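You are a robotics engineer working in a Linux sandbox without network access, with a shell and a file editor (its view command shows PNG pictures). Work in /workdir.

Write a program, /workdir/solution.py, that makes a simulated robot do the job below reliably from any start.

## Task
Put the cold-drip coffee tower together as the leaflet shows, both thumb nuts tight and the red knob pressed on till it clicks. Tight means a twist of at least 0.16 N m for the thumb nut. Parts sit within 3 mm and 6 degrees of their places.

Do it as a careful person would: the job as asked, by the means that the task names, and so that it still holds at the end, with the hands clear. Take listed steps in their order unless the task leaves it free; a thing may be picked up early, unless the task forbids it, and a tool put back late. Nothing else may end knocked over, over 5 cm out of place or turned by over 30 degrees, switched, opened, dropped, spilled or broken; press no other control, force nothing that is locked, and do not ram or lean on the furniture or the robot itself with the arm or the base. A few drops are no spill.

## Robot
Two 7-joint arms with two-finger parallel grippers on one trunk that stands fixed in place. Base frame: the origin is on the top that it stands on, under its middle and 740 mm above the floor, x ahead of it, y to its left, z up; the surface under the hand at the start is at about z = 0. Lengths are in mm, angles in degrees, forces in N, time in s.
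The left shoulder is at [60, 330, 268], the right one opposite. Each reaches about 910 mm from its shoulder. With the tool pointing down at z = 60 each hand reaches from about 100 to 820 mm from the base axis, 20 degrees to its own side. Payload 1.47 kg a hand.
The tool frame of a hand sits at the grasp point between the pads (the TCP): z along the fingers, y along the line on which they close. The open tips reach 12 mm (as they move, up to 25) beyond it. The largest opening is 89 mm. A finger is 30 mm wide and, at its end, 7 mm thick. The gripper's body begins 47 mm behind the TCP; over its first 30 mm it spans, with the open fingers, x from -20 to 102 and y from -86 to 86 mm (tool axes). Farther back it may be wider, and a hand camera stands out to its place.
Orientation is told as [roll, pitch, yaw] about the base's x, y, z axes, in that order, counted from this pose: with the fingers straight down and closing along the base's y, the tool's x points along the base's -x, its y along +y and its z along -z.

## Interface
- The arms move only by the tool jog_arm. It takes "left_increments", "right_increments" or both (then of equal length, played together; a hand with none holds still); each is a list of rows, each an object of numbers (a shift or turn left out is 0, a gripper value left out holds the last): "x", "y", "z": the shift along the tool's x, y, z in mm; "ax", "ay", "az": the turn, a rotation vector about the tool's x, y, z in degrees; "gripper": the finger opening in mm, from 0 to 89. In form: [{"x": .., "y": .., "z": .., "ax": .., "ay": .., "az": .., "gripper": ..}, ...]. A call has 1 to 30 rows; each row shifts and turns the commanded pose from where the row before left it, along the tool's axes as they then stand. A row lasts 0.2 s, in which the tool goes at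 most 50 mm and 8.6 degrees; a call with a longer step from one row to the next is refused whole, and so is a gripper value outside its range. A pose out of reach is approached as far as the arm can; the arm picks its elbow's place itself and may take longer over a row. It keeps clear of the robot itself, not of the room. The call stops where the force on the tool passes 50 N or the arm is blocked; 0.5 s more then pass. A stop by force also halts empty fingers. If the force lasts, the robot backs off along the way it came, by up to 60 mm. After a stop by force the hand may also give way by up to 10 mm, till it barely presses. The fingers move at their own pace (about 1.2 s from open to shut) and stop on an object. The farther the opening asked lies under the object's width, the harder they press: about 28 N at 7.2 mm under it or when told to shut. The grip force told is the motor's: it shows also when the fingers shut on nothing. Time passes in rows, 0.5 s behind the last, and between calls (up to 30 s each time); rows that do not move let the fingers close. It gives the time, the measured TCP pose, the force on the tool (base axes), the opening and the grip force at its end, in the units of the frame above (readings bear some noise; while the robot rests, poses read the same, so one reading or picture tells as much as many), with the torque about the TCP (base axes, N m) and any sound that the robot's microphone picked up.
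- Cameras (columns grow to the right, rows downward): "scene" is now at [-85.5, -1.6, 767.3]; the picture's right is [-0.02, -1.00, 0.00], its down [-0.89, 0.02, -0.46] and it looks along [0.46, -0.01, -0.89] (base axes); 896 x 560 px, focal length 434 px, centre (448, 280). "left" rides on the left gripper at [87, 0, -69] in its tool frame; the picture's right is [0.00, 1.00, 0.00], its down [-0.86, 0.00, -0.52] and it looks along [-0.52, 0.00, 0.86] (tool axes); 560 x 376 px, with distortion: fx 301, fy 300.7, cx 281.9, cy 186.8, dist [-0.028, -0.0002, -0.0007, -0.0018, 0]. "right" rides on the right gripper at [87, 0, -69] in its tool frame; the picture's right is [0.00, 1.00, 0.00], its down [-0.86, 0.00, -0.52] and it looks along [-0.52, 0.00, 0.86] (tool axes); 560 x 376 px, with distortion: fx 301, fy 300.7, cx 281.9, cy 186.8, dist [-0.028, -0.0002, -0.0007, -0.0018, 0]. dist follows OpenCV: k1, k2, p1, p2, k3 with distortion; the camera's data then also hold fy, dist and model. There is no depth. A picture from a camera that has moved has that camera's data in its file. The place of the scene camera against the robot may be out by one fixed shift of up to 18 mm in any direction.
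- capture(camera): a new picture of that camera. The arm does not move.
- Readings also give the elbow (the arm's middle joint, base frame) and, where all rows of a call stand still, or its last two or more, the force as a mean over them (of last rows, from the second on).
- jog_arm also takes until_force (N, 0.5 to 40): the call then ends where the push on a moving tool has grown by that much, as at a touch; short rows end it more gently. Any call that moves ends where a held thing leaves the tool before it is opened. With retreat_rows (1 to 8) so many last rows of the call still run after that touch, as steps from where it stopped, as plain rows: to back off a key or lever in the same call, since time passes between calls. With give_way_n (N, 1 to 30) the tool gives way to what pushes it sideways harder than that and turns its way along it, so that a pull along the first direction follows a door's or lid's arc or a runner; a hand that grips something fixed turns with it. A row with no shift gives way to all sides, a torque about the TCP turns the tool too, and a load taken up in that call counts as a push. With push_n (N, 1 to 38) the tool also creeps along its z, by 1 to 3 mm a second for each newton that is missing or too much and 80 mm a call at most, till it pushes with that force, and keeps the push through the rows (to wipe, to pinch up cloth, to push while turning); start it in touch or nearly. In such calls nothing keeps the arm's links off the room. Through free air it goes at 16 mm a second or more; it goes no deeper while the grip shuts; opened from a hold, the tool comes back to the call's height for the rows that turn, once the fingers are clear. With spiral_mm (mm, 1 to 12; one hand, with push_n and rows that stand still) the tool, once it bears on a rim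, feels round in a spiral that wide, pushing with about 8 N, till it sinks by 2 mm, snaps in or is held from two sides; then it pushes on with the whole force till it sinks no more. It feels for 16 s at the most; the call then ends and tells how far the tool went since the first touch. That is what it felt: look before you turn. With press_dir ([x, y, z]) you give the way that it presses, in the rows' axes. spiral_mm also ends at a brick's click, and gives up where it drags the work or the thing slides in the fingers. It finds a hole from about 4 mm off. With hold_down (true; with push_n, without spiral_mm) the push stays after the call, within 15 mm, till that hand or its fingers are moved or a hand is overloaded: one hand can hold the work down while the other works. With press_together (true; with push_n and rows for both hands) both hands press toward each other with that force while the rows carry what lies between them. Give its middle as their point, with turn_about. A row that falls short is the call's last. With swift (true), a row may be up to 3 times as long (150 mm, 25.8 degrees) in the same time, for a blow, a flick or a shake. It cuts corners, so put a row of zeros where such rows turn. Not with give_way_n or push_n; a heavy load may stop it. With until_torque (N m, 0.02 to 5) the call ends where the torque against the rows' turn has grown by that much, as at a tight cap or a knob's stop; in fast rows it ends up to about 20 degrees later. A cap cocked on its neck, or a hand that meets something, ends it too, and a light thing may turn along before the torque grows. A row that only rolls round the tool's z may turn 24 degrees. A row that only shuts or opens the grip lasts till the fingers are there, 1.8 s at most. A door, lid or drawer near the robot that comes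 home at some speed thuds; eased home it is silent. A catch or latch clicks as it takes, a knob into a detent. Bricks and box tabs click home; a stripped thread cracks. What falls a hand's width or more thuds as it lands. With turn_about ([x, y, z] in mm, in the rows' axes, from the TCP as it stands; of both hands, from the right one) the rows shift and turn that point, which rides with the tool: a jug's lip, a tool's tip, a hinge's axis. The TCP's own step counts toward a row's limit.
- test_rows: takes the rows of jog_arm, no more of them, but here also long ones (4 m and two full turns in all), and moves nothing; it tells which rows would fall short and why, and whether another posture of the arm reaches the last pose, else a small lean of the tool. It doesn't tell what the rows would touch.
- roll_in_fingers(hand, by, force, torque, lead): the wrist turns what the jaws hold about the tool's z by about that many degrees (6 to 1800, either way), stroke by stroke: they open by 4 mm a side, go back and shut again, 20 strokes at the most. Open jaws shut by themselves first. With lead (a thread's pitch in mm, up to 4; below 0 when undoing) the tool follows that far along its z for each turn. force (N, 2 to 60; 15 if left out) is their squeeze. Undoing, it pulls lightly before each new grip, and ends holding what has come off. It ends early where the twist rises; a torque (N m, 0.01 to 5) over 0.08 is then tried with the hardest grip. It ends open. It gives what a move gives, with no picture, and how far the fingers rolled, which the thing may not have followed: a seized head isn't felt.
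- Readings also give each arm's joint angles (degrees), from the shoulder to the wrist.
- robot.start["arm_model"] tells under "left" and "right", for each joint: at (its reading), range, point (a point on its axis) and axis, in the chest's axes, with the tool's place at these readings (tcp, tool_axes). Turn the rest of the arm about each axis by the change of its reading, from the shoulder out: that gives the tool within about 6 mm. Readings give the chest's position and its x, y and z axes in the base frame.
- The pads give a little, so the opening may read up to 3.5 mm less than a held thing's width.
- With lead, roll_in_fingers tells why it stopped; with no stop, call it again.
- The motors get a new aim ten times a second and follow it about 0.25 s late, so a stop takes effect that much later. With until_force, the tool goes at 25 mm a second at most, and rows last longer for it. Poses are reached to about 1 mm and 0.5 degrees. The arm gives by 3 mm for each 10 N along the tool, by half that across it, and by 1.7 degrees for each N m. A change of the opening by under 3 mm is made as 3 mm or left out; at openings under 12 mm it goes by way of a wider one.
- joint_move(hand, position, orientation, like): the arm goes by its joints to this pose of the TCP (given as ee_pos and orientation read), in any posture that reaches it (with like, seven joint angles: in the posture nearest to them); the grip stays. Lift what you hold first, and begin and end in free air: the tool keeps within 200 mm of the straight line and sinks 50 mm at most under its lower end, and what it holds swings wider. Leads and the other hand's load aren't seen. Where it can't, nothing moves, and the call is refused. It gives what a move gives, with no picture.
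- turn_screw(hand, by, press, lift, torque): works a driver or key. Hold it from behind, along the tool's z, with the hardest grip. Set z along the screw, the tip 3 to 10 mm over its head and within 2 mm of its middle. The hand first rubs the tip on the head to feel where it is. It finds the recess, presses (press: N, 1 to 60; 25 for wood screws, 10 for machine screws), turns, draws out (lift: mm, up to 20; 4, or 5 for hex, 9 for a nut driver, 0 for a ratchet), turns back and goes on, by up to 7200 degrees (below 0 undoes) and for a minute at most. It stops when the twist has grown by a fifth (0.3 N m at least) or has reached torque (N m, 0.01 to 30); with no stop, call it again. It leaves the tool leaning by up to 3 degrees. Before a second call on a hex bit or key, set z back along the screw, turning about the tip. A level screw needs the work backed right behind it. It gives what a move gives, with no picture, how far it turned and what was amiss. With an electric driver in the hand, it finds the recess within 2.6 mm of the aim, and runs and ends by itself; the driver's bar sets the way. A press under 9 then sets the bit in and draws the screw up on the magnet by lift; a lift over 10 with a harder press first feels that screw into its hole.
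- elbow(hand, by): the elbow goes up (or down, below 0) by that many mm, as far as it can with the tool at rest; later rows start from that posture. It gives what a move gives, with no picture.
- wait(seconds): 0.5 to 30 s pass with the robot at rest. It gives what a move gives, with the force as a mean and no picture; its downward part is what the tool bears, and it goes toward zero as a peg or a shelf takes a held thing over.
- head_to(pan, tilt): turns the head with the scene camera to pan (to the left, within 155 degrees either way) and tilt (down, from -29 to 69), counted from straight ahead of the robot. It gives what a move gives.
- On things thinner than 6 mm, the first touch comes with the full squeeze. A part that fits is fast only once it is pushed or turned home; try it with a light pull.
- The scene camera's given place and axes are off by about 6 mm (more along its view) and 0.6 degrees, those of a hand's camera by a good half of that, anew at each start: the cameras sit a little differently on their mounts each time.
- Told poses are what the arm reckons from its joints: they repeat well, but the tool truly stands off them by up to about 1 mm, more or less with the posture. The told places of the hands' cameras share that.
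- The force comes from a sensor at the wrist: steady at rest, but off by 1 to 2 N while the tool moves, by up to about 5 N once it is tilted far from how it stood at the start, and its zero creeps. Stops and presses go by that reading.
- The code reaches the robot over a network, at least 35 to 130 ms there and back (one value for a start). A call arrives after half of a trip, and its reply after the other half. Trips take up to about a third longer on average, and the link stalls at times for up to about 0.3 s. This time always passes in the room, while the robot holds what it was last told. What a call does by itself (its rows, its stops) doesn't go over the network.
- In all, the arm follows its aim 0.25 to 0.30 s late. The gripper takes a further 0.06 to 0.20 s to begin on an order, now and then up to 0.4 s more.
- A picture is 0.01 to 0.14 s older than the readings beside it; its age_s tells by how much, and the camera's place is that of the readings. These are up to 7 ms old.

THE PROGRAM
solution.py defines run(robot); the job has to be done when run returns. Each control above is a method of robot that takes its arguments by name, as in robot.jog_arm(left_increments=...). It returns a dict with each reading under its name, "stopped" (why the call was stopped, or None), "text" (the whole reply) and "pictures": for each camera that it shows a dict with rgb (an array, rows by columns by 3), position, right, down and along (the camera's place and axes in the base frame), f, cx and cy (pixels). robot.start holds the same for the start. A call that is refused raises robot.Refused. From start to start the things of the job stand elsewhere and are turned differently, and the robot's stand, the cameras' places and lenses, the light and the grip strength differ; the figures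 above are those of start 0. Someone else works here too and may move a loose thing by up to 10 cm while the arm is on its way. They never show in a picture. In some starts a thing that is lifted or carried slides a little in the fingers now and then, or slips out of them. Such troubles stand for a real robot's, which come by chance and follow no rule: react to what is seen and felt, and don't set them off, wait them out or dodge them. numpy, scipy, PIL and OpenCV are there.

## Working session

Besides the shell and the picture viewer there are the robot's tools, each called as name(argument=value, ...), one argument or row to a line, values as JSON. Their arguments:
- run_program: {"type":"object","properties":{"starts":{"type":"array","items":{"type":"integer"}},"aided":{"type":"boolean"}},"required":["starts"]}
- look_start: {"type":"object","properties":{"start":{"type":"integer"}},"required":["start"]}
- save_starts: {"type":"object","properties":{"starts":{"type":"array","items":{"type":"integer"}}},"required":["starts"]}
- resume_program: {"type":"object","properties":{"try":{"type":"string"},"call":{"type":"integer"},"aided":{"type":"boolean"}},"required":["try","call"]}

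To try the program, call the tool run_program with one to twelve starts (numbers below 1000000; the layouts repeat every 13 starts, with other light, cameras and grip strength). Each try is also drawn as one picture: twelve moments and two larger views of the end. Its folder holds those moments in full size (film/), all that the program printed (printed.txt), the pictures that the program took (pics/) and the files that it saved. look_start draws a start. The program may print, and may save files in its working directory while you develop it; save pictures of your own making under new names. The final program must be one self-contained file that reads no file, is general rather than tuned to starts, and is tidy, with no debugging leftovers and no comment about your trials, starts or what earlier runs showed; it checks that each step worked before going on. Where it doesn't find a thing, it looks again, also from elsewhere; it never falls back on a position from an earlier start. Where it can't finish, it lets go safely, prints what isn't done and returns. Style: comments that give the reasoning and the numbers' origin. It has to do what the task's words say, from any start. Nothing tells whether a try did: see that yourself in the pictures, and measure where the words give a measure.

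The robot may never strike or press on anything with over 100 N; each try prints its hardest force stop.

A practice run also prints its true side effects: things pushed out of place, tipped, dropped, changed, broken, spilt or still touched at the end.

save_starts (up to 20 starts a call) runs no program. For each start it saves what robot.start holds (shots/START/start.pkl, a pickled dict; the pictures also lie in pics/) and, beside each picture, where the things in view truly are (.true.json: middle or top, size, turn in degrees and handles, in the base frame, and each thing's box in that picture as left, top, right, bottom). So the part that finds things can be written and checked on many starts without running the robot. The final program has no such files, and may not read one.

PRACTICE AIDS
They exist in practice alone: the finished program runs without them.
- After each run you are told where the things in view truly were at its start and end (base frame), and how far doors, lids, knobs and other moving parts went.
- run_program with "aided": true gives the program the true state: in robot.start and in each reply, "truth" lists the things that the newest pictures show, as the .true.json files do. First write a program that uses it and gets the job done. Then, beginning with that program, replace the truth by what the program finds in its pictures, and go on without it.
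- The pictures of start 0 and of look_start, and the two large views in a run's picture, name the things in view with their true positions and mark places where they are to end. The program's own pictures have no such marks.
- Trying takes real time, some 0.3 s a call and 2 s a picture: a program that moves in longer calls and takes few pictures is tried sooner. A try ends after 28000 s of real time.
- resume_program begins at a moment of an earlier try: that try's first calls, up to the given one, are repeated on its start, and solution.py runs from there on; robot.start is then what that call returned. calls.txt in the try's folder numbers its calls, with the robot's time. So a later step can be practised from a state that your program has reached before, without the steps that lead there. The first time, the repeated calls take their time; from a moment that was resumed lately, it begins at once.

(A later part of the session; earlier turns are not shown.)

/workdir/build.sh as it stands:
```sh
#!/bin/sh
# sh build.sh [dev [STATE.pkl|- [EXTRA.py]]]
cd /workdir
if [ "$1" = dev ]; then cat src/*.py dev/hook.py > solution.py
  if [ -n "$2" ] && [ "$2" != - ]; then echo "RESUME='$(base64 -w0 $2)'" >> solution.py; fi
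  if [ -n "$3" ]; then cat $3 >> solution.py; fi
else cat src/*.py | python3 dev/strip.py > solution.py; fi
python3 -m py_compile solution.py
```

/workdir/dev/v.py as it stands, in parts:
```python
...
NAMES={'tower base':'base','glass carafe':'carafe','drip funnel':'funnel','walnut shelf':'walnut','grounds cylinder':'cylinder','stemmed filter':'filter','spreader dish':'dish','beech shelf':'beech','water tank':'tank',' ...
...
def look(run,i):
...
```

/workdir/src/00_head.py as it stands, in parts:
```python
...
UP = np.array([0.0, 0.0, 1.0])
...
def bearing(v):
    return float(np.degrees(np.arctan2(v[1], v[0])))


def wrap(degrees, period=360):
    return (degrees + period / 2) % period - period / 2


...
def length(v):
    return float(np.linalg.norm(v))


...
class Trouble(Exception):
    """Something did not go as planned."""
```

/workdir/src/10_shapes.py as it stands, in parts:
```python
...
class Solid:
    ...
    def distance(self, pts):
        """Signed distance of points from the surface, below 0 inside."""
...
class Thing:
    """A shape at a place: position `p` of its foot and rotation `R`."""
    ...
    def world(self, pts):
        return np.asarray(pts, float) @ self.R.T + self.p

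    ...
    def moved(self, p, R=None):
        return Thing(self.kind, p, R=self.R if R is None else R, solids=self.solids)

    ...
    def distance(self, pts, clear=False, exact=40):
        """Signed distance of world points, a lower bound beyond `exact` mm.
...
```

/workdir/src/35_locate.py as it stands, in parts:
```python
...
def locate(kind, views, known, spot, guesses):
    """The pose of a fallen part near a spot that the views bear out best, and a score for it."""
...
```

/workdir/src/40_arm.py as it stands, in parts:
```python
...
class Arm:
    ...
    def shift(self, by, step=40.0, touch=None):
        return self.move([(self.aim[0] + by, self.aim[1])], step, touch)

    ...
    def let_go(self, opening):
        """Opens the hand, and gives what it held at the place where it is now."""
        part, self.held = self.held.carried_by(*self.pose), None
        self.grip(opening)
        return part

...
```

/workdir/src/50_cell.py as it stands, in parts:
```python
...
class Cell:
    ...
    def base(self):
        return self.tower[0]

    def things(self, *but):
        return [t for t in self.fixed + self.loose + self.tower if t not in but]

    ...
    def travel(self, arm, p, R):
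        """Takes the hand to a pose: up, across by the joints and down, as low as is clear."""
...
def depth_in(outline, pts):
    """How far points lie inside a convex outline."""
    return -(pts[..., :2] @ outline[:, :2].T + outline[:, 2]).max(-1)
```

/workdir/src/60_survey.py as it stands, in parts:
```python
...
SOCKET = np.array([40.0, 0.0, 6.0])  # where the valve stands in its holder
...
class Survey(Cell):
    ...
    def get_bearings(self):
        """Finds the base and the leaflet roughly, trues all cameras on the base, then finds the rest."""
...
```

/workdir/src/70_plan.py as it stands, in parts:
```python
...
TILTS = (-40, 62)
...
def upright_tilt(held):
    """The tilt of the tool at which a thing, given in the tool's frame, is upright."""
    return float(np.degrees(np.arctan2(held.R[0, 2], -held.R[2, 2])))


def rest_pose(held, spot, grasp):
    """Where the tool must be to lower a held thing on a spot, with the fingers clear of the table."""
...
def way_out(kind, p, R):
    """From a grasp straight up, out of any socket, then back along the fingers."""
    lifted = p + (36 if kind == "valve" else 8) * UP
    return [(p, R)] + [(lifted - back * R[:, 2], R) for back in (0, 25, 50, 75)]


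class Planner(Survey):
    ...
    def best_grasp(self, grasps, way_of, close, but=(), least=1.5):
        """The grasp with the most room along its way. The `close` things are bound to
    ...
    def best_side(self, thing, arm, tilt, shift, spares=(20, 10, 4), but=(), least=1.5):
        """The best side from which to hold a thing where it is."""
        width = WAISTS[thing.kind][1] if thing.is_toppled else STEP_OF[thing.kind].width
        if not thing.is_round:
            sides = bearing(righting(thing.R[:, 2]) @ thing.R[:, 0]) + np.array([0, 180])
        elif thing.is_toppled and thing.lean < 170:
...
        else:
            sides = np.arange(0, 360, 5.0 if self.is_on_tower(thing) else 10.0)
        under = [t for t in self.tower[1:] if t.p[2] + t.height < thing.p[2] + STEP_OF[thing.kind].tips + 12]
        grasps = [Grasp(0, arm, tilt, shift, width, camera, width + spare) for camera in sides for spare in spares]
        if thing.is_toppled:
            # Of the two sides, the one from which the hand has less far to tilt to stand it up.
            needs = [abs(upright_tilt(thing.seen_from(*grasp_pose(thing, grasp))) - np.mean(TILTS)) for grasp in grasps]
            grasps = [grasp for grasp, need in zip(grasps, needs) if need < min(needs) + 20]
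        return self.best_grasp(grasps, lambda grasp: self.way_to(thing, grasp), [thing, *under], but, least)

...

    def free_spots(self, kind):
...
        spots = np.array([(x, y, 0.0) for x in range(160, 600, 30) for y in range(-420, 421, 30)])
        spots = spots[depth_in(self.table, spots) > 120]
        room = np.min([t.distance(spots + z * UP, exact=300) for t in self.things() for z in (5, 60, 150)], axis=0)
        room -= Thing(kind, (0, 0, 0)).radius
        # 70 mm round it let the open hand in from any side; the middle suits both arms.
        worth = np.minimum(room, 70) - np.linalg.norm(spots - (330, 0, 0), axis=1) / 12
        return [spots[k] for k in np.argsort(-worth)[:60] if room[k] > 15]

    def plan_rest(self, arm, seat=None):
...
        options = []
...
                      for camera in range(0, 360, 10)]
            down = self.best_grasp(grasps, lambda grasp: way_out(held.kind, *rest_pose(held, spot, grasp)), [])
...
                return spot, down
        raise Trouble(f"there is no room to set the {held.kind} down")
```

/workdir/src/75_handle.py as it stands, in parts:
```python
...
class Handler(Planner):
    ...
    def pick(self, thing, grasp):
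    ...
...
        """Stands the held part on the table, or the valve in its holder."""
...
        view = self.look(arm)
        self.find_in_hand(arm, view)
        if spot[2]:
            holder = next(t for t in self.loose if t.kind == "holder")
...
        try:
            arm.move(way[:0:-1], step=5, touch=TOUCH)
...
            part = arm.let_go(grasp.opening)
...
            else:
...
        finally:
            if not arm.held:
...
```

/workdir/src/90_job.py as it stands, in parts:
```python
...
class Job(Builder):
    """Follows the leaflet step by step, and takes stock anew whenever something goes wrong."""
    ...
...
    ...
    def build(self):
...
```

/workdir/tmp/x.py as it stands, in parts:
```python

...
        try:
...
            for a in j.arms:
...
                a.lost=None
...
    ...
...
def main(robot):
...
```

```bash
            # A touch in the last 3 mm is a fingertip on what the part lies on.
            if arm.move(way[-2::-1], step=5, touch=TOUCH) and length(arm.pose[0] - way[0][0]) > 3:
                raise Trouble(f"the hand met something on its way to the {thing.kind}")
            # 10 mm under the width gives the full 28 N.
            arm.grip(grasp.width - 10)
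            if abs(arm.opening - grasp.width + 0.5) > 2.5:
                raise Trouble(f"the fingers didn't close on the {thing.kind}")
            part = between_pads(thing.seen_from(*arm.pose)).carried_by(*arm.pose)
            spread = (3, 1, 0.4, 0.3, 0.3) if thing.stands else (3, 1, 3, 1, 5)
            found, = fit([(part, spread + (0 if part.is_round else 1,))], [self.look(arm)], self.things(thing), reaches=(8, 6, 3, 2, 2))
            arm.held, arm.grasp = part.seen_from(*arm.pose), grasp
            note("held", found, arm.held.p, upright_tilt(arm.held), arm.opening)
            self.loose.remove(thing)
            if self.is_on_tower(thing):
                self.lift_out(arm, way[-1][0][2])
            else:
                arm.move(way[1:], step=15)
        except Trouble:
            if arm.held:
                self.fallen[thing.kind] = arm.let_go(grasp.opening)
            arm.grip(grasp.opening)
            arm.move([pose for pose in way[1:] if pose[0][2] > arm.aim[0][2]], step=15)
            raise

    def pose_for(self, arm, goal, camera):
        """The tool's pose that stands the held part upright on the goal, the camera near that bearing."""
        R = righting(arm.pose[1] @ arm.held.R[:, 2]) @ arm.pose[1]
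        swing = wrap(camera - camera_side(R))
        if not arm.held.is_round:
            swing += wrap(goal.yaw - bearing(R @ arm.held.R[:, 0]) - swing, 180)
        R = turn_z(swing) @ R
        return goal.p - R @ arm.held.p, R

    def find_in_hand(self, arm, view):
        """Looks how the part lies in the fingers now. One picture hardly tells a slide down
        from a shift away, so a slide is believed only if it fits clearly better."""
        known = arm.held.carried_by(*arm.pose)
        yaw = 0 if known.is_round else 1
        # The part's y is the closing line, along which the fingers hold it fast.
        guesses = [(0, (1.2, 0.7, 0.3, 0.3, 0.3, yaw), (4, 3, 2, 2), 0.12),
                   (3, (1, 0.5, 1.5, 0.3, 0.3, yaw), (4, 3, 2, 2), 0.0),
                   (6.5, (1, 0.5, 1.5, 0.3, 0.3, yaw), (4, 3, 2, 2), 0.0),
                   (0, (4, 0.5, 4, 0.4, 3, yaw), (14, 10, 6, 4, 3, 2, 2), -0.04)]
        fits = []
        for slid, spread, reaches, credit in guesses:
            part = known.moved(known.p - slid * UP)
            fits.append((fit([(part, spread)], [view], self.things(), reaches=reaches)[0] + credit, part))
        found, part = max(fits, key=lambda pair: pair[0])
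        note("in hand", np.array([f for f, _ in fits]), (part.p - known.p) @ known.R, turn_vector(known.R.T @ part.R))
        if found > 0.4:
            arm.held = part.seen_from(*arm.pose)

    def sink(self, arm, z, force):
        """Lowers the tool toward a height till the held part bears, and gives how far it is still over that."""
        touched = arm.shift(min(z - 7 - arm.pose[0][2], -4) * UP, step=1.5, touch=force)
        note("down", touched, arm.pose[0][2] - z, arm.pose[0], arm.reading("force"))
        return arm.pose[0][2] - z

    def put_down(self, arm, seat=None):
        """Stands the held part on the table, or the valve in its holder."""
        kind, righted = arm.held.kind, arm.held.carried_by(*arm.pose).is_toppled
        spot, grasp = self.plan_rest(arm, seat)
        note("rest", spot, grasp[2:], grasp.score, upright_tilt(arm.held))
        self.travel(arm, *way_out(kind, *rest_pose(arm.held, spot, grasp))[-1])
        view = self.look(arm)
        self.find_in_hand(arm, view)
        if kind == "valve":
            holder = next(t for t in self.loose if t.kind == "holder")
            fit([off_by(holder, 3, 2)], [view], self.things(holder) + [arm.held.carried_by(*arm.pose)])
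            spot = holder.world(SOCKET)
        if abs(upright_tilt(arm.held) - grasp.tilt) < 5:
            grasp = grasp._replace(tilt=upright_tilt(arm.held))
        way = way_out(kind, *rest_pose(arm.held, spot, grasp))
        try:
            arm.move(way[:0:-1], step=5, touch=TOUCH)
            left = self.sink(arm, way[0][0][2], TOUCH)
            if left > 10 and kind == "valve":
                arm.press(7, spiral_mm=5)
                left = self.sink(arm, way[0][0][2], TOUCH)
            if left > 10:
                raise Trouble(f"something is in the way of the {kind}")
            part = arm.let_go(grasp.opening)
            note("put down", part.p, part.lean)
            if righted or part.lean > 5:
                self.fallen[kind] = part
            else:
                self.loose.append(Thing(kind, flat(part.p) + spot[2] * UP, part.yaw))
        finally:
            if not arm.held:
                arm.grip(grasp.opening)
            arm.move([pose for pose in way[1:] if pose[0][2] > arm.aim[0][2]], step=15)

    def fetch(self, step):
        """Takes the next part up. Gives the arm if the part can go into the tower in that grip;
        else the part, or one that was in its way, has been set down in the open."""
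        seat = self.seat_of(step)
        choice = [t for t in self.loose if t.kind == step.kind]
        if not choice:
            raise Trouble(f"the {step.kind} is nowhere to be seen")
        thing = min(choice, key=lambda t: length(t.p - seat.p))
        other = self.in_the_way(thing)
        plan = None if other else self.plan(thing, seat)
        if plan is None:
            other = other or self.blocker(thing)
            if other:
                thing, seat = other, None
            plan = self.plan(thing, seat) or self.plan(thing, seat, least=0.0)
        if plan is None:
            raise Trouble(f"no hand can get at the {thing.kind}")
        grasp, direct = plan
        self.tried[thing.kind, grasp.arm, grasp.tilt] += 1
        note("plan", thing.kind, grasp.arm.side, grasp[2:], grasp.score, direct)
        self.pick(thing, grasp)
        if direct:
            return grasp.arm
        self.put_down(grasp.arm, seat)
        return None
EOF
python3 - <<'EOF'
def sub(path, old, new, count=1):
    s=open(path).read()
    assert old in s, (path, old)
    open(path,'w').write(s.replace(old,new,count))
B='src/80_build.py'
s=open(B).read()
a=s.index('    def sink(self'); b=s.index('    def free_arm')
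s=s[:a]+'''    def insert(self, step, arm, camera):
        """Lowers the held part into its seat. Where it stands on a rim, the hand gives way
        to the chamfers, then feels round for the hole, then lifts it and looks again."""
        def lower():
            # A shelf rubs on both posts, and its chamfers have to shove the arm aside.
            return self.sink(arm, step.seat - (arm.pose[1] @ arm.held.p)[2], 7 if arm.held.is_round else 12)

        above, before = step.entry + 4, np.inf
        for attempt in range(4):
            self.measure(step, arm)
            seat = self.seat_of(step)
            p, R = self.pose_for(arm, seat, camera)
            arm.move([(p + above * UP, R)], rest=2)
            self.line_up(arm, seat, above)
            left = lower()
            # Giving way lets the wrist turn too, which would jam a shelf on its posts.
            if left > 2 and seat.is_round:
                arm.press(10, rows=20, give_way_n=1)
                left = lower()
            if left > 2:
                self.find_in_hand(arm, self.look(arm))
                left = lower()
            if left > max(2, min(8, step.entry - 3)):
                arm.press(7, spiral_mm=3 + attempt)
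                left = lower()
            # Well inside, or no deeper on the third try: it may be home and have slid in the fingers.
            if left < 2 or left < 8 and (left < step.entry - 8 or attempt > 1 and abs(left - before) < 1):
                return
            above, before = min(left + 6, step.entry + 4), left
            arm.shift(7 * UP)
        raise Trouble(f"the {step.kind} doesn't go into its seat")

    def sits_right(self, part, step):
        """Whether a part is down in its seat and upright, within the 3 mm and 6 degrees that
        are asked. The seat then holds it sideways better than the camera can tell."""
        off = part.p - self.seat_of(step).p
        lowest = NUT_DOWN - step.seat if step.kind == "nut" else 0
        return length(off[:2]) < 4.5 and lowest - 3 < off[2] < 2.4 and part.lean < 4.5

    def place(self, step, arm):
        """Brings the held part into the tower, lets go, and looks whether it sits right."""
        seat = self.seat_of(step)
        grasp = self.side_for_seat(seat, arm.grasp)
        note("place", grasp[2:], grasp.score)
        if not np.isfinite(grasp.score):
            raise Trouble(f"the hand has no room to bring the {step.kind} in")
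        high = self.over_tower(seat)
        p, R = self.pose_for(arm, seat, grasp.camera)
        self.travel(arm, p + high * UP, R)
        self.measure(step, arm, close=False)
        p, R = self.pose_for(arm, self.seat_of(step), grasp.camera)
        arm.go([(p + high * UP, R)])
        try:
            # A touch on the way down is left to the insertion, which lifts and looks again.
            arm.move([(p + (step.entry + 10) * UP, R)], step=5, touch=TOUCH)
            self.insert(step, arm, grasp.camera)
            part = arm.let_go(grasp.opening)
            part.p[2] = seat.p[2]
            self.tower.append(part)
            # From 30 mm higher the part is in the middle of the picture.
            arm.shift(30 * UP, step=15)
            view = self.look(arm)
        finally:
            if not arm.held:
                arm.grip(grasp.opening)
            arm.move([(flat(arm.aim[0]) + (p[2] + high + 10) * UP, arm.aim[1])], step=15)
        self.find_tower(view)
        found, = fit([(part, (1.5, 1.5, 1, 1, 1, 0 if part.is_round else 1))], [view], self.things(part), reaches=(5, 3, 2, 2))
        note("check", found, self.base.local(part.p), part.lean)
        if found < 0.35 or not self.sits_right(part, step):
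            raise Trouble(f"the {step.kind} doesn't seem to sit right")

'''+s[b:]
a=s.index('    def free_arm')
s=s[:a]+'''    def arms_for(self, spot):
        """The arm that is out already first, else the one that reaches the spot with more ease."""
        return sorted(self.arms, key=lambda arm: (arm.is_parked, abs(length(flat(spot) - arm.shoulder) - 430)))

    def pull_up(self, arm, width):
        """Turns a nut that is down against the shelf, and tells whether the wrist felt 0.18 N m:
        the 0.16 that are asked and the reading's noise. The pads slip at about 0.25 N m,
        so turning on over two more of the nut's twelve corners can't strip the thread."""
        arm.order("wait", seconds=0.5)
        zero = arm.reading("wrist_torque")[2]
        arm.grip(width - 10)
        # Shutting on the corners twists the wrist by itself, and the stop counts from there.
        twist = arm.reading("wrist_torque")[2] - zero
        felt = arm.roll(150, step=5.2, torque=float(np.clip(0.18 - twist, 0.05, 0.4)))
        note("pull", twist, felt, arm.polar(*arm.pose)[2], arm.reading("force"), arm.reading("wrist_torque")[2] - zero)
        arm.roll(65, step=5)
        note("pulled", arm.reading("force"), arm.reading("wrist_torque")[2] - zero)
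        return felt

    def tighten(self, step):
        """Runs a nut down in strokes of the wrist, and pulls it up past the torque that is asked."""
        nut = self.tower[-1]
        # The fingertips stay 5 mm over the shelf, and have the knurl at any height of the nut.
        p = flat(self.seat_of(step).p) + (NUT_DOWN + 5 + tip_reach(step.width)) * UP
        for arm in self.arms_for(p):
            turns = [tool_axes(bearing(p - arm.shoulder) + twist) for twist in np.linspace(STROKE, -STROKE, 12)]
            if self.way_gap(arm, [(p, R) for R in turns], hand_points(step.width + 10), self.tower) > 3:
                break
        else:
            raise Trouble("no hand has room to turn the nut")
        R = turns[0]
        arm.grip(step.width + 10)
        self.travel(arm, p + 30 * UP, R)
        self.find_tower(self.look(arm))
        p[:2] = self.seat_of(step).p[:2]
        arm.go([(p + 30 * UP, R)])
        try:
            arm.go([(p + 4 * UP, R)], step=5, touch=TOUCH)
            down = False
            # The nut goes down in six turns, or eight strokes.
            for stroke in range(16):
                arm.move([(p + (2, 2, 4), R), (p, R)], rest=2)
                if not down:
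                    arm.grip(step.width - 10)
                    if arm.opening < step.width - 3.5:
                        raise Trouble("the nut isn't on its post")
                    # The thread's lead is 1 mm a turn; running free, the nut takes under 0.05 N m.
                    down = arm.roll(2 * STROKE, sink=2 * STROKE / 360, torque=0.1)
                    note("stroke", stroke, down, arm.polar(*arm.pose)[2], arm.pose[0] - p, arm.reading("force"), arm.reading("wrist_torque"))
                elif self.pull_up(arm, step.width):
                    break
                arm.grip(step.width + 10)
                arm.roll(arm.polar(*arm.pose)[2] - STROKE)
            else:
                raise Trouble("the nut doesn't come tight")
        finally:
            arm.grip(step.width + 10)
            arm.shift(30 * UP, step=10)
        view, nut.p = self.look(arm), flat(p) + NUT_DOWN * UP
        found, raised = (fit([(t, (1, 1, 0.5, 0.5, 0.5, 0))], [view], self.things(nut), reaches=(4, 3, 2, 2))[0]
                         for t in (nut, nut.moved(nut.p + 5 * UP)))
        note("nut", found, raised, self.base.local(nut.p))
        if found < max(raised, 0.25):
            raise Trouble("the nut isn't down on the shelf")

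    def press_on(self):
        """Presses on the knob with the shut fingers, harder and harder, till it clicks."""
        knob = self.tower[-1]
        top = knob.p + (knob.height + tip_reach(0)) * UP
        for arm, twist in itertools.product(self.arms_for(top), (0, 45, -45, 90, -90)):
            R = tool_axes(bearing(top - arm.shoulder) + twist)
            if self.way_gap(arm, [(top + 5 * UP, R)], hand_points(0), [knob]) > 8:
                break
        else:
            raise Trouble("no hand has room over the knob")
        self.travel(arm, top + 30 * UP, R)
        arm.grip(0)
        try:
            for force in (18, 28, 38, None):
                arm.move([(top + 5 * UP, R)], step=5)
                arm.move([(top - 8 * UP, R)], step=1.5, touch=TOUCH)
                if force:
                    # Under load the arm drifts sideways; giving way spares the tower that.
                    arm.press(force, rows=12, give_way_n=3)
                else:
                    # Push fits take up to 45 N, more than can be asked for: this ends at the robot's own 50 N.
                    arm.shift(-32 * UP, step=1.2)
                note("press", force, arm.pose[0] - top, arm.reading("force"), self.link.sounds)
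                if "snap" in self.link.sounds:
                    return
        finally:
            arm.move([(top + 40 * UP, R)], step=15)
        raise Trouble("the knob doesn't click")
'''
s=s.replace('''            note("onto", seen, onto.p - before)
''','''            note("onto", seen, onto.p - before)
            if seen < 0.25 and onto is self.tower[-1]:
                raise Trouble(f"the {onto.kind} has been knocked out of place")
''')
open(B,'w').write(s)
EOF
cat > src/90_job.py <<'EOF'


# ---------------------------------------------------------------- the whole job

class Job(Builder):
    """Follows the leaflet step by step, and takes stock anew whenever something goes wrong."""

    def __init__(self, robot):
        super().__init__(robot)
        self.done = 0  # steps that are finished

    def round_about(self, spot):
        """Slanting views of a spot from all round, as far as the hands get there."""
        views = []
        for distance, arm in itertools.product((260, 340), self.arms_for(spot)):
            turns = [tool_axes(bearing(spot - arm.shoulder) + twist, -15) for twist in (-130, -45, 45, 130)]
            arm.grip(89)
            views += self.look_from(arm, [(spot - R @ (arm.camera[0] + distance * arm.camera[1][2]), R) for R in turns])
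            if len(views) >= 4:
                break
        return views[:5]

    def examine(self, kind, spot):
        """Looks for a fallen part round a spot, and enters it in the stock if it is there."""
        step = STEPS[min(len(self.tower), len(STEPS)) - 1]
        seats = [self.seat_of(step)] if step.kind == kind and length(flat(spot - self.base.p)) < 150 else []
        for _ in range(2):
            views = self.round_about(spot)
            score, part = locate(kind, views, self.things(), spot, [seat.moved(seat.p) for seat in seats])
            note("located", kind, spot, len(views), score, part.middle, part.lean)
            # Far from the spot it was only at the edge of the views.
            if score < 0.3 or length(part.middle - spot) < 70:
                break
            spot = part.middle
        if score < 0.45:
            return False
        if not part.is_round and part.lean > 90:
            part = flipped(part)
        if seats and self.sits_right(part, step):
            self.tower.append(part)
        elif part.lean < 6 and part.p[2] < 3:
            self.loose.append(Thing(kind, flat(part.p), bearing(righting(part.R[:, 2]) @ part.R[:, 0])))
        else:
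            self.loose.append(part)
        return True

    def find_fallen(self, kind, last):
        """Looks under where a part was last, then wherever on the table its colour shows."""
        if last:
            top = max(t.p[2] + t.height for t in self.tower[1:] or [Thing(kind, (0, 0, 0))])
            near = length(flat(last.middle - self.base.p)) < 110
            if near:
                self.unseen = [Thing("air", self.base.p, solids=[Solid("glass", 0, top + last.height, 40)])]
            found = self.examine(kind, flat(self.base.p) + top * UP if near else flat(last.middle) + 20 * UP)
            self.unseen = []
            if found:
                return True
        views = [view for more in self.rounds() for view in more]
        space = Space(kind, views, self.things(), (-100, -700, -3), (950, 700, 80), 6.0)
        space.colour[depth_in(self.table, space.grid) < 0] = -1
        spots = []
        for part in space.poses(30):
            if all(length(part.middle - spot) > 100 for spot in spots):
                spots.append(part.middle)
        return any(self.examine(kind, spot) for spot in spots[:3])

    def find_base(self):
        """Makes sure of the tower's place; it may have been pushed."""
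        for arm in self.arms:
            self.park(arm)
        scene, base = self.overview(), self.base.moved(self.base.p)
        if fit([off_by(base, 3, 1)], [scene], self.things(self.base), reaches=(3, 2, 2))[0] < 0.4:
            base = Map([scene], base.p[:2], 220).best("base", self.fixed)[1]
            base.R = turn_z(self.base.yaw + wrap(base.yaw - self.base.yaw, 180))
            if fit([off_by(base, 8, 4)], [scene], self.fixed)[0] > 0.4:
                self.move_tower(base)

    def take_stock(self, troubles, at_tower):
        """Frees the hands, and looks again at all that the trouble may have changed."""
        for arm in self.arms:
            if arm.held:
                self.put_down(arm)
        slipped = [arm.lost for arm in self.arms if arm.lost]
        self.fallen.update({part.kind: part for part in slipped})
        for arm in self.arms:
            arm.lost = None
        top = self.tower[-1]
        if at_tower and not slipped and top is not self.base and not (top.kind == "nut" and self.done == len(self.tower) - 1):
            self.tower.pop()
            if not self.examine(top.kind, top.middle):
                self.fallen[top.kind] = top
            self.done = min(self.done, len(self.tower) - 1)
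        if not slipped:
            self.find_base()
            known = {thing.kind: thing for thing in self.loose}
            # A part that has failed twice may not stand as it seems to.
            for thing in self.loose[:]:
                if thing.kind == STEPS[self.done].kind and not at_tower and (troubles > 1 or not thing.stands):
                    self.loose.remove(thing)
                    self.fallen[thing.kind] = thing
                    break
            self.survey()
            for kind in self.missing(step.kind for step in STEPS):
                self.fallen.setdefault(kind, known.get(kind))

    def advance(self, step):
        """Does the next thing toward a step, and tells whether the step is finished."""
        while self.fallen:
            kind, last = next(iter(self.fallen.items()))
            self.find_fallen(kind, last)
            del self.fallen[kind]
        if len(self.tower) - 1 == self.done:
            self.at_tower = False
            self.link.sounds.clear()
            arm = self.fetch(step)
            if not arm:
                return False
            self.at_tower = True
            self.place(step, arm)
        self.at_tower = True
        if step.kind == "nut":
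            self.tighten(step)
        if step.kind == "knob" and "snap" not in self.link.sounds:
            self.press_on()
        return True

    def run(self):
        self.get_bearings()
        self.build()

    def build(self):
        self.at_tower = False
        troubles, troubled = collections.Counter(), False
        while self.done < len(STEPS) and troubles[self.done] < 6 and sum(self.tried.values()) < 12:
            note("STEP", self.done, troubles[self.done])
            try:
                if troubled:
                    self.take_stock(troubles[self.done], self.at_tower)
                    troubled = False
                if self.advance(STEPS[self.done]):
                    self.done += 1
                    self.tried.clear()
            except Trouble as trouble:
                note("TROUBLE", trouble, self.link.sounds)
                print(f"{STEPS[self.done].kind}: {trouble}")
                troubles[self.done] += 1
                troubled = True
                if "nowhere" in str(trouble): return
        for arm in self.arms:
            self.park(arm)
        print("done", self.done)


def run(robot):
    Job(robot).run()
EOF
python3 - <<'EOF'
s=open('/workdir/dev/t_plan.py').read()
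a=s.index('    def pick(t,g):')
s=s[:a]+'''    def pick(t,g):
        a=g.arm; w=j.way_to(t,g); j.travel(a,*w[-1]); a.held=between_pads(t.seen_from(*w[0])); j.loose.remove(t); a.grasp=g; j.link.now[a.side+'_grip_width']=g.width
        out.append('%s:%s%s%s %.0f'%(t.kind[:4],a.side[0],'' if not g.tilt else '(%d)'%g.tilt,'' if not g.shift else '[%d]'%g.shift,g.score))
    def put_down(a,seat):
        spot,g=j.plan_rest(a,seat); p,R=rest_pose(a.held,spot,g); j.travel(a,*way_out(a.held.kind,p,R)[-1]); t=a.held.carried_by(p,R); a.held=None
        out[-1]+='->%d,%d,z%.0f(%d)lean%d'%(*t.p[:2],t.rims()[:,2].min(),g.tilt,t.lean)
        if t.lean>60 and t.kind not in('lid','dish','funnel'): j.loose.append(lie(t.kind,t.middle,bearing(t.R[:,2]),90))
        else: j.loose.append(Thing(t.kind,spot,t.yaw))
    def lie(kind,p,az,lean):
        t=Thing(kind,(0,0,0),R=turn_z(az)@turn((0,lean,0))); t.p=flat(p)-flat(t.middle); t.p[2]-=t.rims()[:,2].min(); return t
    if os.environ.get('TOP'):
        rng=np.random.default_rng(n+int(os.environ['TOP']))
    j.pick=pick; j.put_down=put_down
    j.choose_homes()
    for st in STEPS:
        j.tried.clear()
        try:
            if os.environ.get('TOP') and st.kind in WAISTS:
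                t=next(t for t in j.loose if t.kind==st.kind); j.loose.remove(t)
                lean=180 if st.kind in('lid','dish','funnel') or (st.kind not in('filter','valve') and rng.random()<.2) else {'filter':101,'valve':97}.get(st.kind,90)
                for _ in range(100):
                    u=lie(st.kind,t.p+flat(rng.normal(size=3))*50,rng.uniform(0,360),lean)
                    if min(o.distance(u.rims()).min() for o in j.things())>3: break
                j.loose.append(u)
            for _ in range(5):
                a=j.fetch(st)
                if a: break
            else: raise Trouble('loop')
            seat=j.seat_of(st); g=j.side_for_seat(seat,a.grasp); out[-1]+='/%.0f'%g.score
            p,R=j.pose_for(a,seat,g.camera); j.travel(a,p+j.over_tower(seat)*UP,R); a.held=None; a.go([(p+(j.over_tower(seat)+10)*UP,R)])
        except Trouble as e:
            out.append(st.kind+':'+str(e).upper())
            for a in j.arms: a.held=None
            j.loose=[t for t in j.loose if t.kind!=st.kind or st.kind=='nut' and t.stands]
        j.tower.append(j.seat_of(st))
    print(n,'%.0fs'%(time.time()-t0),', '.join(out),flush=True)
'''
open('/workdir/dev/t_plan.py','w').write(s)
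EOF
sh build.sh dev; (python3 dev/t_plan.py 0 2 3 > tmp/p1.txt 2>&1 &  TOP=1 python3 dev/t_plan.py 0 2 > tmp/p2.txt 2>&1; wait); cat tmp/p1.txt tmp/p2.txt
```

```text
0 43s cara:l 9/4, funn:r 10/4, waln:l 9/2, cyli:l 10/8, filt:r(15) 9->370,180,z-0(14)lean0, filt:l 10/8, dish:l 10/8, beec:r 9/7, nut:l(-15) 9/8, nut:r 10/8, tank:r(-15) 9/8, valv:r 10/8, lid:l 10/8, knob:l 9/8
2 45s cara:r 9/5, funn:r 9/5, waln:l 9/2, cyli:l(-15) 9/8, filt:r 10/8, dish:r 9/8, tank:l(15) 9->400,120,z-0(14)lean0, beec:l[20] 9/8, nut:r 10/8, nut:r(-15) 9/8, tank:l 10/8, valv:r 9/8, lid:r(-30) 9/8, knob:r 10/8
3 36s cara:l 9/2, funn:r 9/4, waln:r 9/2, cyli:r 10/7, filt:r(-15) 9->310,0,z-0(-14)lean0, filt:l 10/7, dish:r 10/7, beec:r 10/7, nut:l 9/8, nut:l 10/7, tank:l(15) 8/8, valv:l 9/8, lid:r 9/7, knob:r 9/7
0 82s cara:l(-30) 8->280,270,z0(60)lean0, cara:r 9/4, funn:r(-40) 8->277,262,z4(62)lean78, funn:r 9/4, waln:l 9/2, cyli:l(-40) 9->390,206,z0(62)lean78, cyli:l(-15) 9->393,178,z0(62)lean12, cyli:l 10/8, filter:NO HAND CAN GET AT THE FILTER, dish:l(-40) 10->164,35,z6(62)lean78, dish:r 10/8, beec:r 9/7, nut:l(30) 9->307,-118,z2(-40)lean20, nut:r 10/8, nut:r(-30) 8->310,-119,z6(60)lean0, nut:r 10/8, tank:l(15) 8->173,83,z0(62)lean43, tank:r 10/8, valv:r(-30) 4->413,-210,z6(62)lean4, valv:r 10/8, lid:r(-40) 9->282,-156,z1(62)lean78, lid:l 9/8, knob:l 9->306,-118,z10(62)lean28, knob:r 10/8
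2 125s cara:r(-40) 10->405,90,z0(62)lean78, cara:r(-30) 9->400,120,z-0(60)lean0, cara:r 9/5, funn:l(-40) 9->397,127,z4(62)lean78, funn:r 9/5, waln:l 9/2, cyli:l(-30) 6->400,120,z-0(60)lean0, cyli:l 10/8, filt:l 9->385,107,z-0(62)lean39, filt:l 10/8, dish:r(-40) 7->401,112,z6(62)lean78, dish:l 10/8, tank:l(15) 9->400,120,z-0(14)lean0, beec:l[20] 9/8, nut:r(-30) 9->430,-30,z6(60)lean0, nut:r 10/8, nut:NO HAND CAN GET AT THE NUT, tank:r(-30) 8->400,120,z-0(60)lean0, tank:l 10/8, valv:r(15) -4, valve:THERE IS NO ROOM TO SET THE VALVE DOWN, lid:r(-40) 8->392,120,z1(62)lean78, lid:l 10/8, knob:r(-30) 9->430,0,z8(60)lean0, knob:l 10/8
```

```bash
cd /workdir && python3 - <<'EOF'
def sub(path, old, new, count=1):
    s=open(path).read()
    assert old in s, (path, old)
    open(path,'w').write(s.replace(old,new,count))
P='src/70_plan.py'
sub(P,'''            sides = bearing(thing.R[:, 2]) + np.array([0, 180])
''','''            # Where room is short, the shutting fingers may turn it a little.
            sides = bearing(thing.R[:, 2]) + np.array([0, 180] if least else [0, 180, 20, 200, -20, 160])
''')
s=open(P).read()
a=s.index('    def free_spots')
s=s[:a]+'''    def free_spots(self, kind):
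        """Places on the table with room for a part, the best first."""
        spots = np.array([(x, y, 0.0) for x in range(160, 600, 30) for y in range(-420, 421, 30)])
        spots = spots[depth_in(self.table, spots) > 120]
        room = np.min([t.distance(spots + z * UP, exact=300) for t in self.things() for z in (5, 60, 150)], axis=0)
        room -= Thing(kind, (0, 0, 0)).radius
        # 70 mm round it let the open hand in from any side; the middle suits both arms.
        worth = np.minimum(room, 70) - np.linalg.norm(spots - (330, 0, 0), axis=1) / 12
        return [spots[k] for k in np.argsort(-worth)[:60] if room[k] > 15]

    def plan_rest(self, arm, seat=None):
        """Where and how to set the held part down: upright, so that it can go from there into its
        seat, and the valve in its holder. If the hand can't tilt so far, a part from its side
        is laid in the open as it was, and one from its head is tipped over as far as can be."""
        held, need, spots = arm.held, upright_tilt(arm.held), self.free_spots(arm.held.kind)
        sockets = [holder.world(SOCKET) for holder in self.loose if holder.kind == "holder"]
        options = []
        if TILTS[0] - 12 < need < TILTS[1] + 12:
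            options += [(spot, need) for spot in (sockets if held.kind == "valve" else spots[:30])]
        if held.kind != "valve" and abs(need - np.clip(need, *TILTS)) < 12 or abs(wrap(need - arm.grasp.tilt)) > 135:
            options += [(spot, share * np.clip(need, *TILTS)) for share in (1, 0.85) for spot in spots[:30]]
        options += [(spot, arm.grasp.tilt) for spot in spots]
        for choosy, (spot, tilt) in itertools.product((seat and held.kind != "valve", False), options):
            grasps = [arm.grasp._replace(tilt=float(tilt), camera=camera, opening=arm.grasp.width + 20)
                      for camera in range(0, 360, 10)]
            down = self.best_grasp(grasps, lambda grasp: way_out(held.kind, *rest_pose(held, spot, grasp)), [])
            if down.score > 0 and (not choosy or (self.plan(Thing(held.kind, spot, down.camera), seat) or (None, False))[1]):
                return spot, down
        raise Trouble(f"there is no room to set the {held.kind} down")
'''
open(P,'w').write(s)
H='src/75_handle.py'
sub(H,'''        if kind == "valve":
            holder = next(t for t in self.loose if t.kind == "holder")''','''        if spot[2]:
            holder = next(t for t in self.loose if t.kind == "holder")''')
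sub(H,'''if left > 10 and kind == "valve":''','''if left > 10 and spot[2]:''')
sub(H,'''            if left > 10:
                raise Trouble(f"something is in the way of the {kind}")''','''            if left > 12:
                raise Trouble(f"something is in the way of the {kind}")''')
EOF
cat > dev/x_drop.py <<'EOF'


# ======== practice only: parts are released on purpose to exercise the recovery
def truth_of(j,kind):
    return [(t['centre'],t['tilt'],t['yaw']) for t in j.link.now.get('truth') or [] if NAMES.get(t['name'])==kind]
_examine=Job.examine
def _ex(self,kind,spot):
    r=_examine(self,kind,spot); note('EXAMINED',kind,r,truth_of(self,kind)); return r
Job.examine=_ex
def table_test(j,todo):
    for kind,mode in todo:
        try:
            thing=next(t for t in j.loose if t.kind==kind)
            g=j.plan(thing,j.base.moved(j.base.p) and Thing(kind,(350,0,400)))[0]
            if mode=='flip':
                g2=max((j.best_side(thing,a,-40,0) for a in j.arms),key=lambda g:g.score); g=g2 if np.isfinite(g2.score) else g
            j.pick(thing,g); arm=g.arm; note('TEST',kind,mode,g.tilt)
            tilt={'flip':62,'tip':g.tilt+60 if g.tilt<=0 else -40,'drop':g.tilt+8}[mode]
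            for spot in j.free_spots(kind):
                gs=[g._replace(tilt=tilt,camera=c,opening=g.width+20) for c in range(0,360,30)]
                d=j.best_grasp(gs,lambda q:way_out(kind,*rest_pose(arm.held,spot,q)),[])
                if d.score>2: break
            p,R=rest_pose(arm.held,spot,d); j.travel(arm,p+(150 if mode=='drop' else 25)*UP,R)
            j.fallen[kind]=arm.let_go(g.width+25); arm.shift(60*UP)
            for n in range(4):
                last=j.fallen.pop(kind,None)
                if last and not j.find_fallen(kind,last): note('NOT FOUND',kind); break
                thing=[t for t in j.loose if t.kind==kind][-1]
                if thing.stands: note('STANDS',kind,n,truth_of(j,kind)); break
                plan=j.plan(thing) or j.plan(thing,least=0.0)
                if not plan: note('NO PLAN',kind); break
                note('plan',kind,plan[0].arm.side,plan[0][2:],plan[0].score); j.pick(thing,plan[0]); j.put_down(plan[0].arm)
        except (Trouble,StopIteration) as e:
            note('TROUBLE',kind,repr(e))
            for a in j.arms:
                if a.held: a.let_go(89)
                a.lost=None
            j.fallen.clear()
def tower_test(j,drops,last):
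    m=Job.measure
    def measure(self,step,arm,close=True):
        m(self,step,arm,close)
        if not close and drops.get(self.done):
            off=drops[self.done].pop(0); arm.shift(np.array(off,float)); note('TEST drop',step.kind,off)
            arm.lost=arm.let_go(arm.grasp.width+12); raise Trouble('released')
    Job.measure=measure
    adv=Job.advance
    def advance(self,step):
        if self.done>last: raise SystemExit
        return adv(self,step)
    Job.advance=advance
    try: j.build()
    except SystemExit: pass
def main(robot):
    b=next(t['centre'][:2] for t in robot.start['truth'] if t['name']=='tower base')
    name=min(PLANS,key=lambda k:length(np.subtract(k,b)))
    j=Job(robot); j.get_bearings(); PLANS[name](j)
EOF
cat > tmp/plans.py <<'EOF'
PLANS={(350,20):lambda j:table_test(j,[('funnel','flip'),('cylinder','tip'),('nut','tip'),('dish','flip'),('carafe','tip'),('filter','tip')]),
 (290,0):lambda j:table_test(j,[('knob','tip'),('lid','flip'),('valve','tip'),('tank','tip'),('funnel','drop'),('cylinder','drop')]),
 (290,-49):lambda j:tower_test(j,{0:[(6,5,0)],1:[(8,-7,0)],2:[(0,5,0)],3:[(-7,6,0)],4:[(5,7,0)],5:[(-6,-6,0)],6:[(4,3,0)]},6),
 (340,189):lambda j:tower_test(j,{7:[(5,4,0)],9:[(4,-4,0)],10:[(7,7,0)],11:[(-6,6,0)],12:[(4,4,0)]},12)}
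EOF
cat dev/x_drop.py tmp/plans.py > tmp/x.py; sh build.sh dev - tmp/x.py
cat > dev/t_loc.py <<'EOF'
"""t_loc.py RUN KIND x,y,z i j k ..."""
exec(open('/workdir/dev/v.py').read())
def note(*a): print(*a)
run,kind=sys.argv[1:3]; spot=np.array(eval(sys.argv[3]),float); os_=[look(run,int(i)) for i in sys.argv[4:]]
known=[t for t in os_[-1].tower+os_[-1].loose if t.kind!=kind]; t0=time.time()
s,t=locate(kind,[o.view for o in os_],known,spot,[]); print(s,t.middle,t.lean,time.time()-t0)
print([(t['centre'],t['tilt']) for t in os_[-1].d['truth'] if NAMES.get(t['name'])==kind])
EOF
grep -n -E 'seat\?' runs/015_start131/log.txt; python3 dev/t_loc.py 017_start145 cylinder 291,-49,128 48 49 50 51;  python3 dev/t_loc.py 017_start143 nut 407,19,215 90 91 92 93
```

```text
139:536 #65 seat? 0.24 [-1.04 -1.31  0.46] [ 0.37 -0.17  0.  ]
154:599 #76 seat? 0.29 [-1.17  2.53 -1.73] [-0.67 -0.33  0.  ]
171:681 #88 seat? 0.36 [2.09 2.69 4.15] [-0.51  0.25  0.  ]
  pose 0.6818181818181818 0.2937346 [290.25 -48.27 127.84] 0.1814082130980071
  pose 0.5065040650406504 0.25125536 [290.16 -48.24 138.92] 179.62230685192134
  pose 0.2491638795986622 0.079581745 [302.37 -47.64  87.59] 88.19023385720264
  pose 0.245088868101029 0.04959508 [281.35 -53.55 117.45] 50.13015545426805
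  pose 0.39006439742410304 -0.5653354 [290.33 -48.55 130.3 ] 179.32364282407838
  pose 0.6818181818181818 0.26371855 [290.18 -48.29 127.86] 0.12180578103761881
  pose 0.25360230547550433 -0.2554308 [296.76 -52.67  90.62] 95.34650677095438
  pose 0.3054968287526427 -0.27435005 [283.32 -53.51 115.41] 115.08158236094346
0.7797297 [290.25 -48.27 127.84] 0.1814082130980071 14.861990928649902
[([290.0, -48.0, 127.0], 0)]
  pose 0.6317829457364341 0.69767845 [408.2   19.35 220.16] 4.296857566872762
  pose 0.4699248120300752 0.6541709 [408.67  19.42 221.55] 153.0186265206901
  pose 0.47761194029850745 0.6150266 [406.63  20.04 222.17] 38.61801311352885
  pose 0.5296610169491526 0.6341227 [291.31  20.11 216.81] 179.44222733386232
  pose 0.5608856088560885 0.6603287 [407.51  19.55 223.02] 178.67806366563468
  pose 0.43410852713178294 0.5882088 [407.33  19.29 220.54] 33.27760211943933
  pose 0.4732824427480916 0.670715 [407.35  19.84 221.48] 143.65726198471717
  pose 0.6896551724137931 0.36914328 [291.12  20.15 215.11] 0.8416137535977167
0.86434245 [408.2   19.35 220.16] 4.296857566872762 6.417949199676514
[([291.0, 20.0, 215.0], 0), ([407.0, 19.0, 221.0], 0)]
```

```bash
cd /workdir; ls; wc -l src/*.py; cat build.sh; cat dev/x_drop.py; cat tmp/plans.py; ls dev; ls runs 2>/dev/null | tail
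```

```text
__pycache__
build.sh
dev
pics
runs
shots
solution.py
src
start0
tmp
    74 src/00_head.py
   200 src/10_shapes.py
   275 src/20_view.py
    95 src/30_search.py
   110 src/35_locate.py
   222 src/40_arm.py
   133 src/50_cell.py
   185 src/60_survey.py
   209 src/70_plan.py
   173 src/75_handle.py
   218 src/80_build.py
   155 src/90_job.py
  2049 total
#!/bin/sh
# sh build.sh [dev [STATE.pkl|- [EXTRA.py]]]
cd /workdir
if [ "$1" = dev ]; then cat src/*.py dev/hook.py > solution.py
  if [ -n "$2" ] && [ "$2" != - ]; then echo "RESUME='$(base64 -w0 $2)'" >> solution.py; fi
  if [ -n "$3" ]; then cat $3 >> solution.py; fi
else cat src/*.py | python3 dev/strip.py > solution.py; fi
python3 -m py_compile solution.py


# ======== practice only: parts are released on purpose to exercise the recovery
def truth_of(j,kind):
    return [(t['centre'],t['tilt'],t['yaw']) for t in j.link.now.get('truth') or [] if NAMES.get(t['name'])==kind]
_examine=Job.examine
def _ex(self,kind,spot):
    r=_examine(self,kind,spot); note('EXAMINED',kind,r,truth_of(self,kind)); return r
Job.examine=_ex
def table_test(j,todo):
    for kind,mode in todo:
        try:
            thing=next(t for t in j.loose if t.kind==kind)
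            g=j.plan(thing,j.base.moved(j.base.p) and Thing(kind,(350,0,400)))[0]
            if mode=='flip':
                g2=max((j.best_side(thing,a,-40,0) for a in j.arms),key=lambda g:g.score); g=g2 if np.isfinite(g2.score) else g
            j.pick(thing,g); arm=g.arm; note('TEST',kind,mode,g.tilt)
            tilt={'flip':62,'tip':g.tilt+60 if g.tilt<=0 else -40,'drop':g.tilt+8}[mode]
            for spot in j.free_spots(kind):
                gs=[g._replace(tilt=tilt,camera=c,opening=g.width+20) for c in range(0,360,30)]
                d=j.best_grasp(gs,lambda q:way_out(kind,*rest_pose(arm.held,spot,q)),[])
                if d.score>2: break
            p,R=rest_pose(arm.held,spot,d); j.travel(arm,p+(150 if mode=='drop' else 25)*UP,R)
            j.fallen[kind]=arm.let_go(g.width+25); arm.shift(60*UP)
            for n in range(4):
                last=j.fallen.pop(kind,None)
                if last and not j.find_fallen(kind,last): note('NOT FOUND',kind); break
                thing=[t for t in j.loose if t.kind==kind][-1]
                if thing.stands: note('STANDS',kind,n,truth_of(j,kind)); break
                plan=j.plan(thing) or j.plan(thing,least=0.0)
                if not plan: note('NO PLAN',kind); break
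                note('plan',kind,plan[0].arm.side,plan[0][2:],plan[0].score); j.pick(thing,plan[0]); j.put_down(plan[0].arm)
        except (Trouble,StopIteration) as e:
            note('TROUBLE',kind,repr(e))
            for a in j.arms:
                if a.held: a.let_go(89)
                a.lost=None
            j.fallen.clear()
def tower_test(j,drops,last):
    m=Job.measure
    def measure(self,step,arm,close=True):
        m(self,step,arm,close)
        if not close and drops.get(self.done):
            off=drops[self.done].pop(0); arm.shift(np.array(off,float)); note('TEST drop',step.kind,off)
            arm.lost=arm.let_go(arm.grasp.width+12); raise Trouble('released')
    Job.measure=measure
    adv=Job.advance
    def advance(self,step):
        if self.done>last: raise SystemExit
        return adv(self,step)
    Job.advance=advance
    try: j.build()
    except SystemExit: pass
def main(robot):
    b=next(t['centre'][:2] for t in robot.start['truth'] if t['name']=='tower base')
    name=min(PLANS,key=lambda k:length(np.subtract(k,b)))
    j=Job(robot); j.get_bearings(); PLANS[name](j)
PLANS={(350,20):lambda j:table_test(j,[('funnel','flip'),('cylinder','tip'),('nut','tip'),('dish','flip'),('carafe','tip'),('filter','tip')]),
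 (290,0):lambda j:table_test(j,[('knob','tip'),('lid','flip'),('valve','tip'),('tank','tip'),('funnel','drop'),('cylinder','drop')]),
 (290,-49):lambda j:tower_test(j,{0:[(6,5,0)],1:[(8,-7,0)],2:[(0,5,0)],3:[(-7,6,0)],4:[(5,7,0)],5:[(-6,-6,0)],6:[(4,3,0)]},6),
 (340,189):lambda j:tower_test(j,{7:[(5,4,0)],9:[(4,-4,0)],10:[(7,7,0)],11:[(-6,6,0)],12:[(4,4,0)]},12)}
base.py
colstat.py
ends.py
hook.py
maps.py
show.py
t_cal.py
t_dims.py
t_held.py
t_loc.py
t_parts.py
t_plan.py
t_search.py
t_sl2.py
t_slides.py
times.py
v.py
viz.py
wire.py
x_drop.py
x_ins.py
x_self.py
014_start9
015_start130
015_start131
015_start135
015_start139
016_start130
017_start143
017_start145
017_start146
017_start148
```

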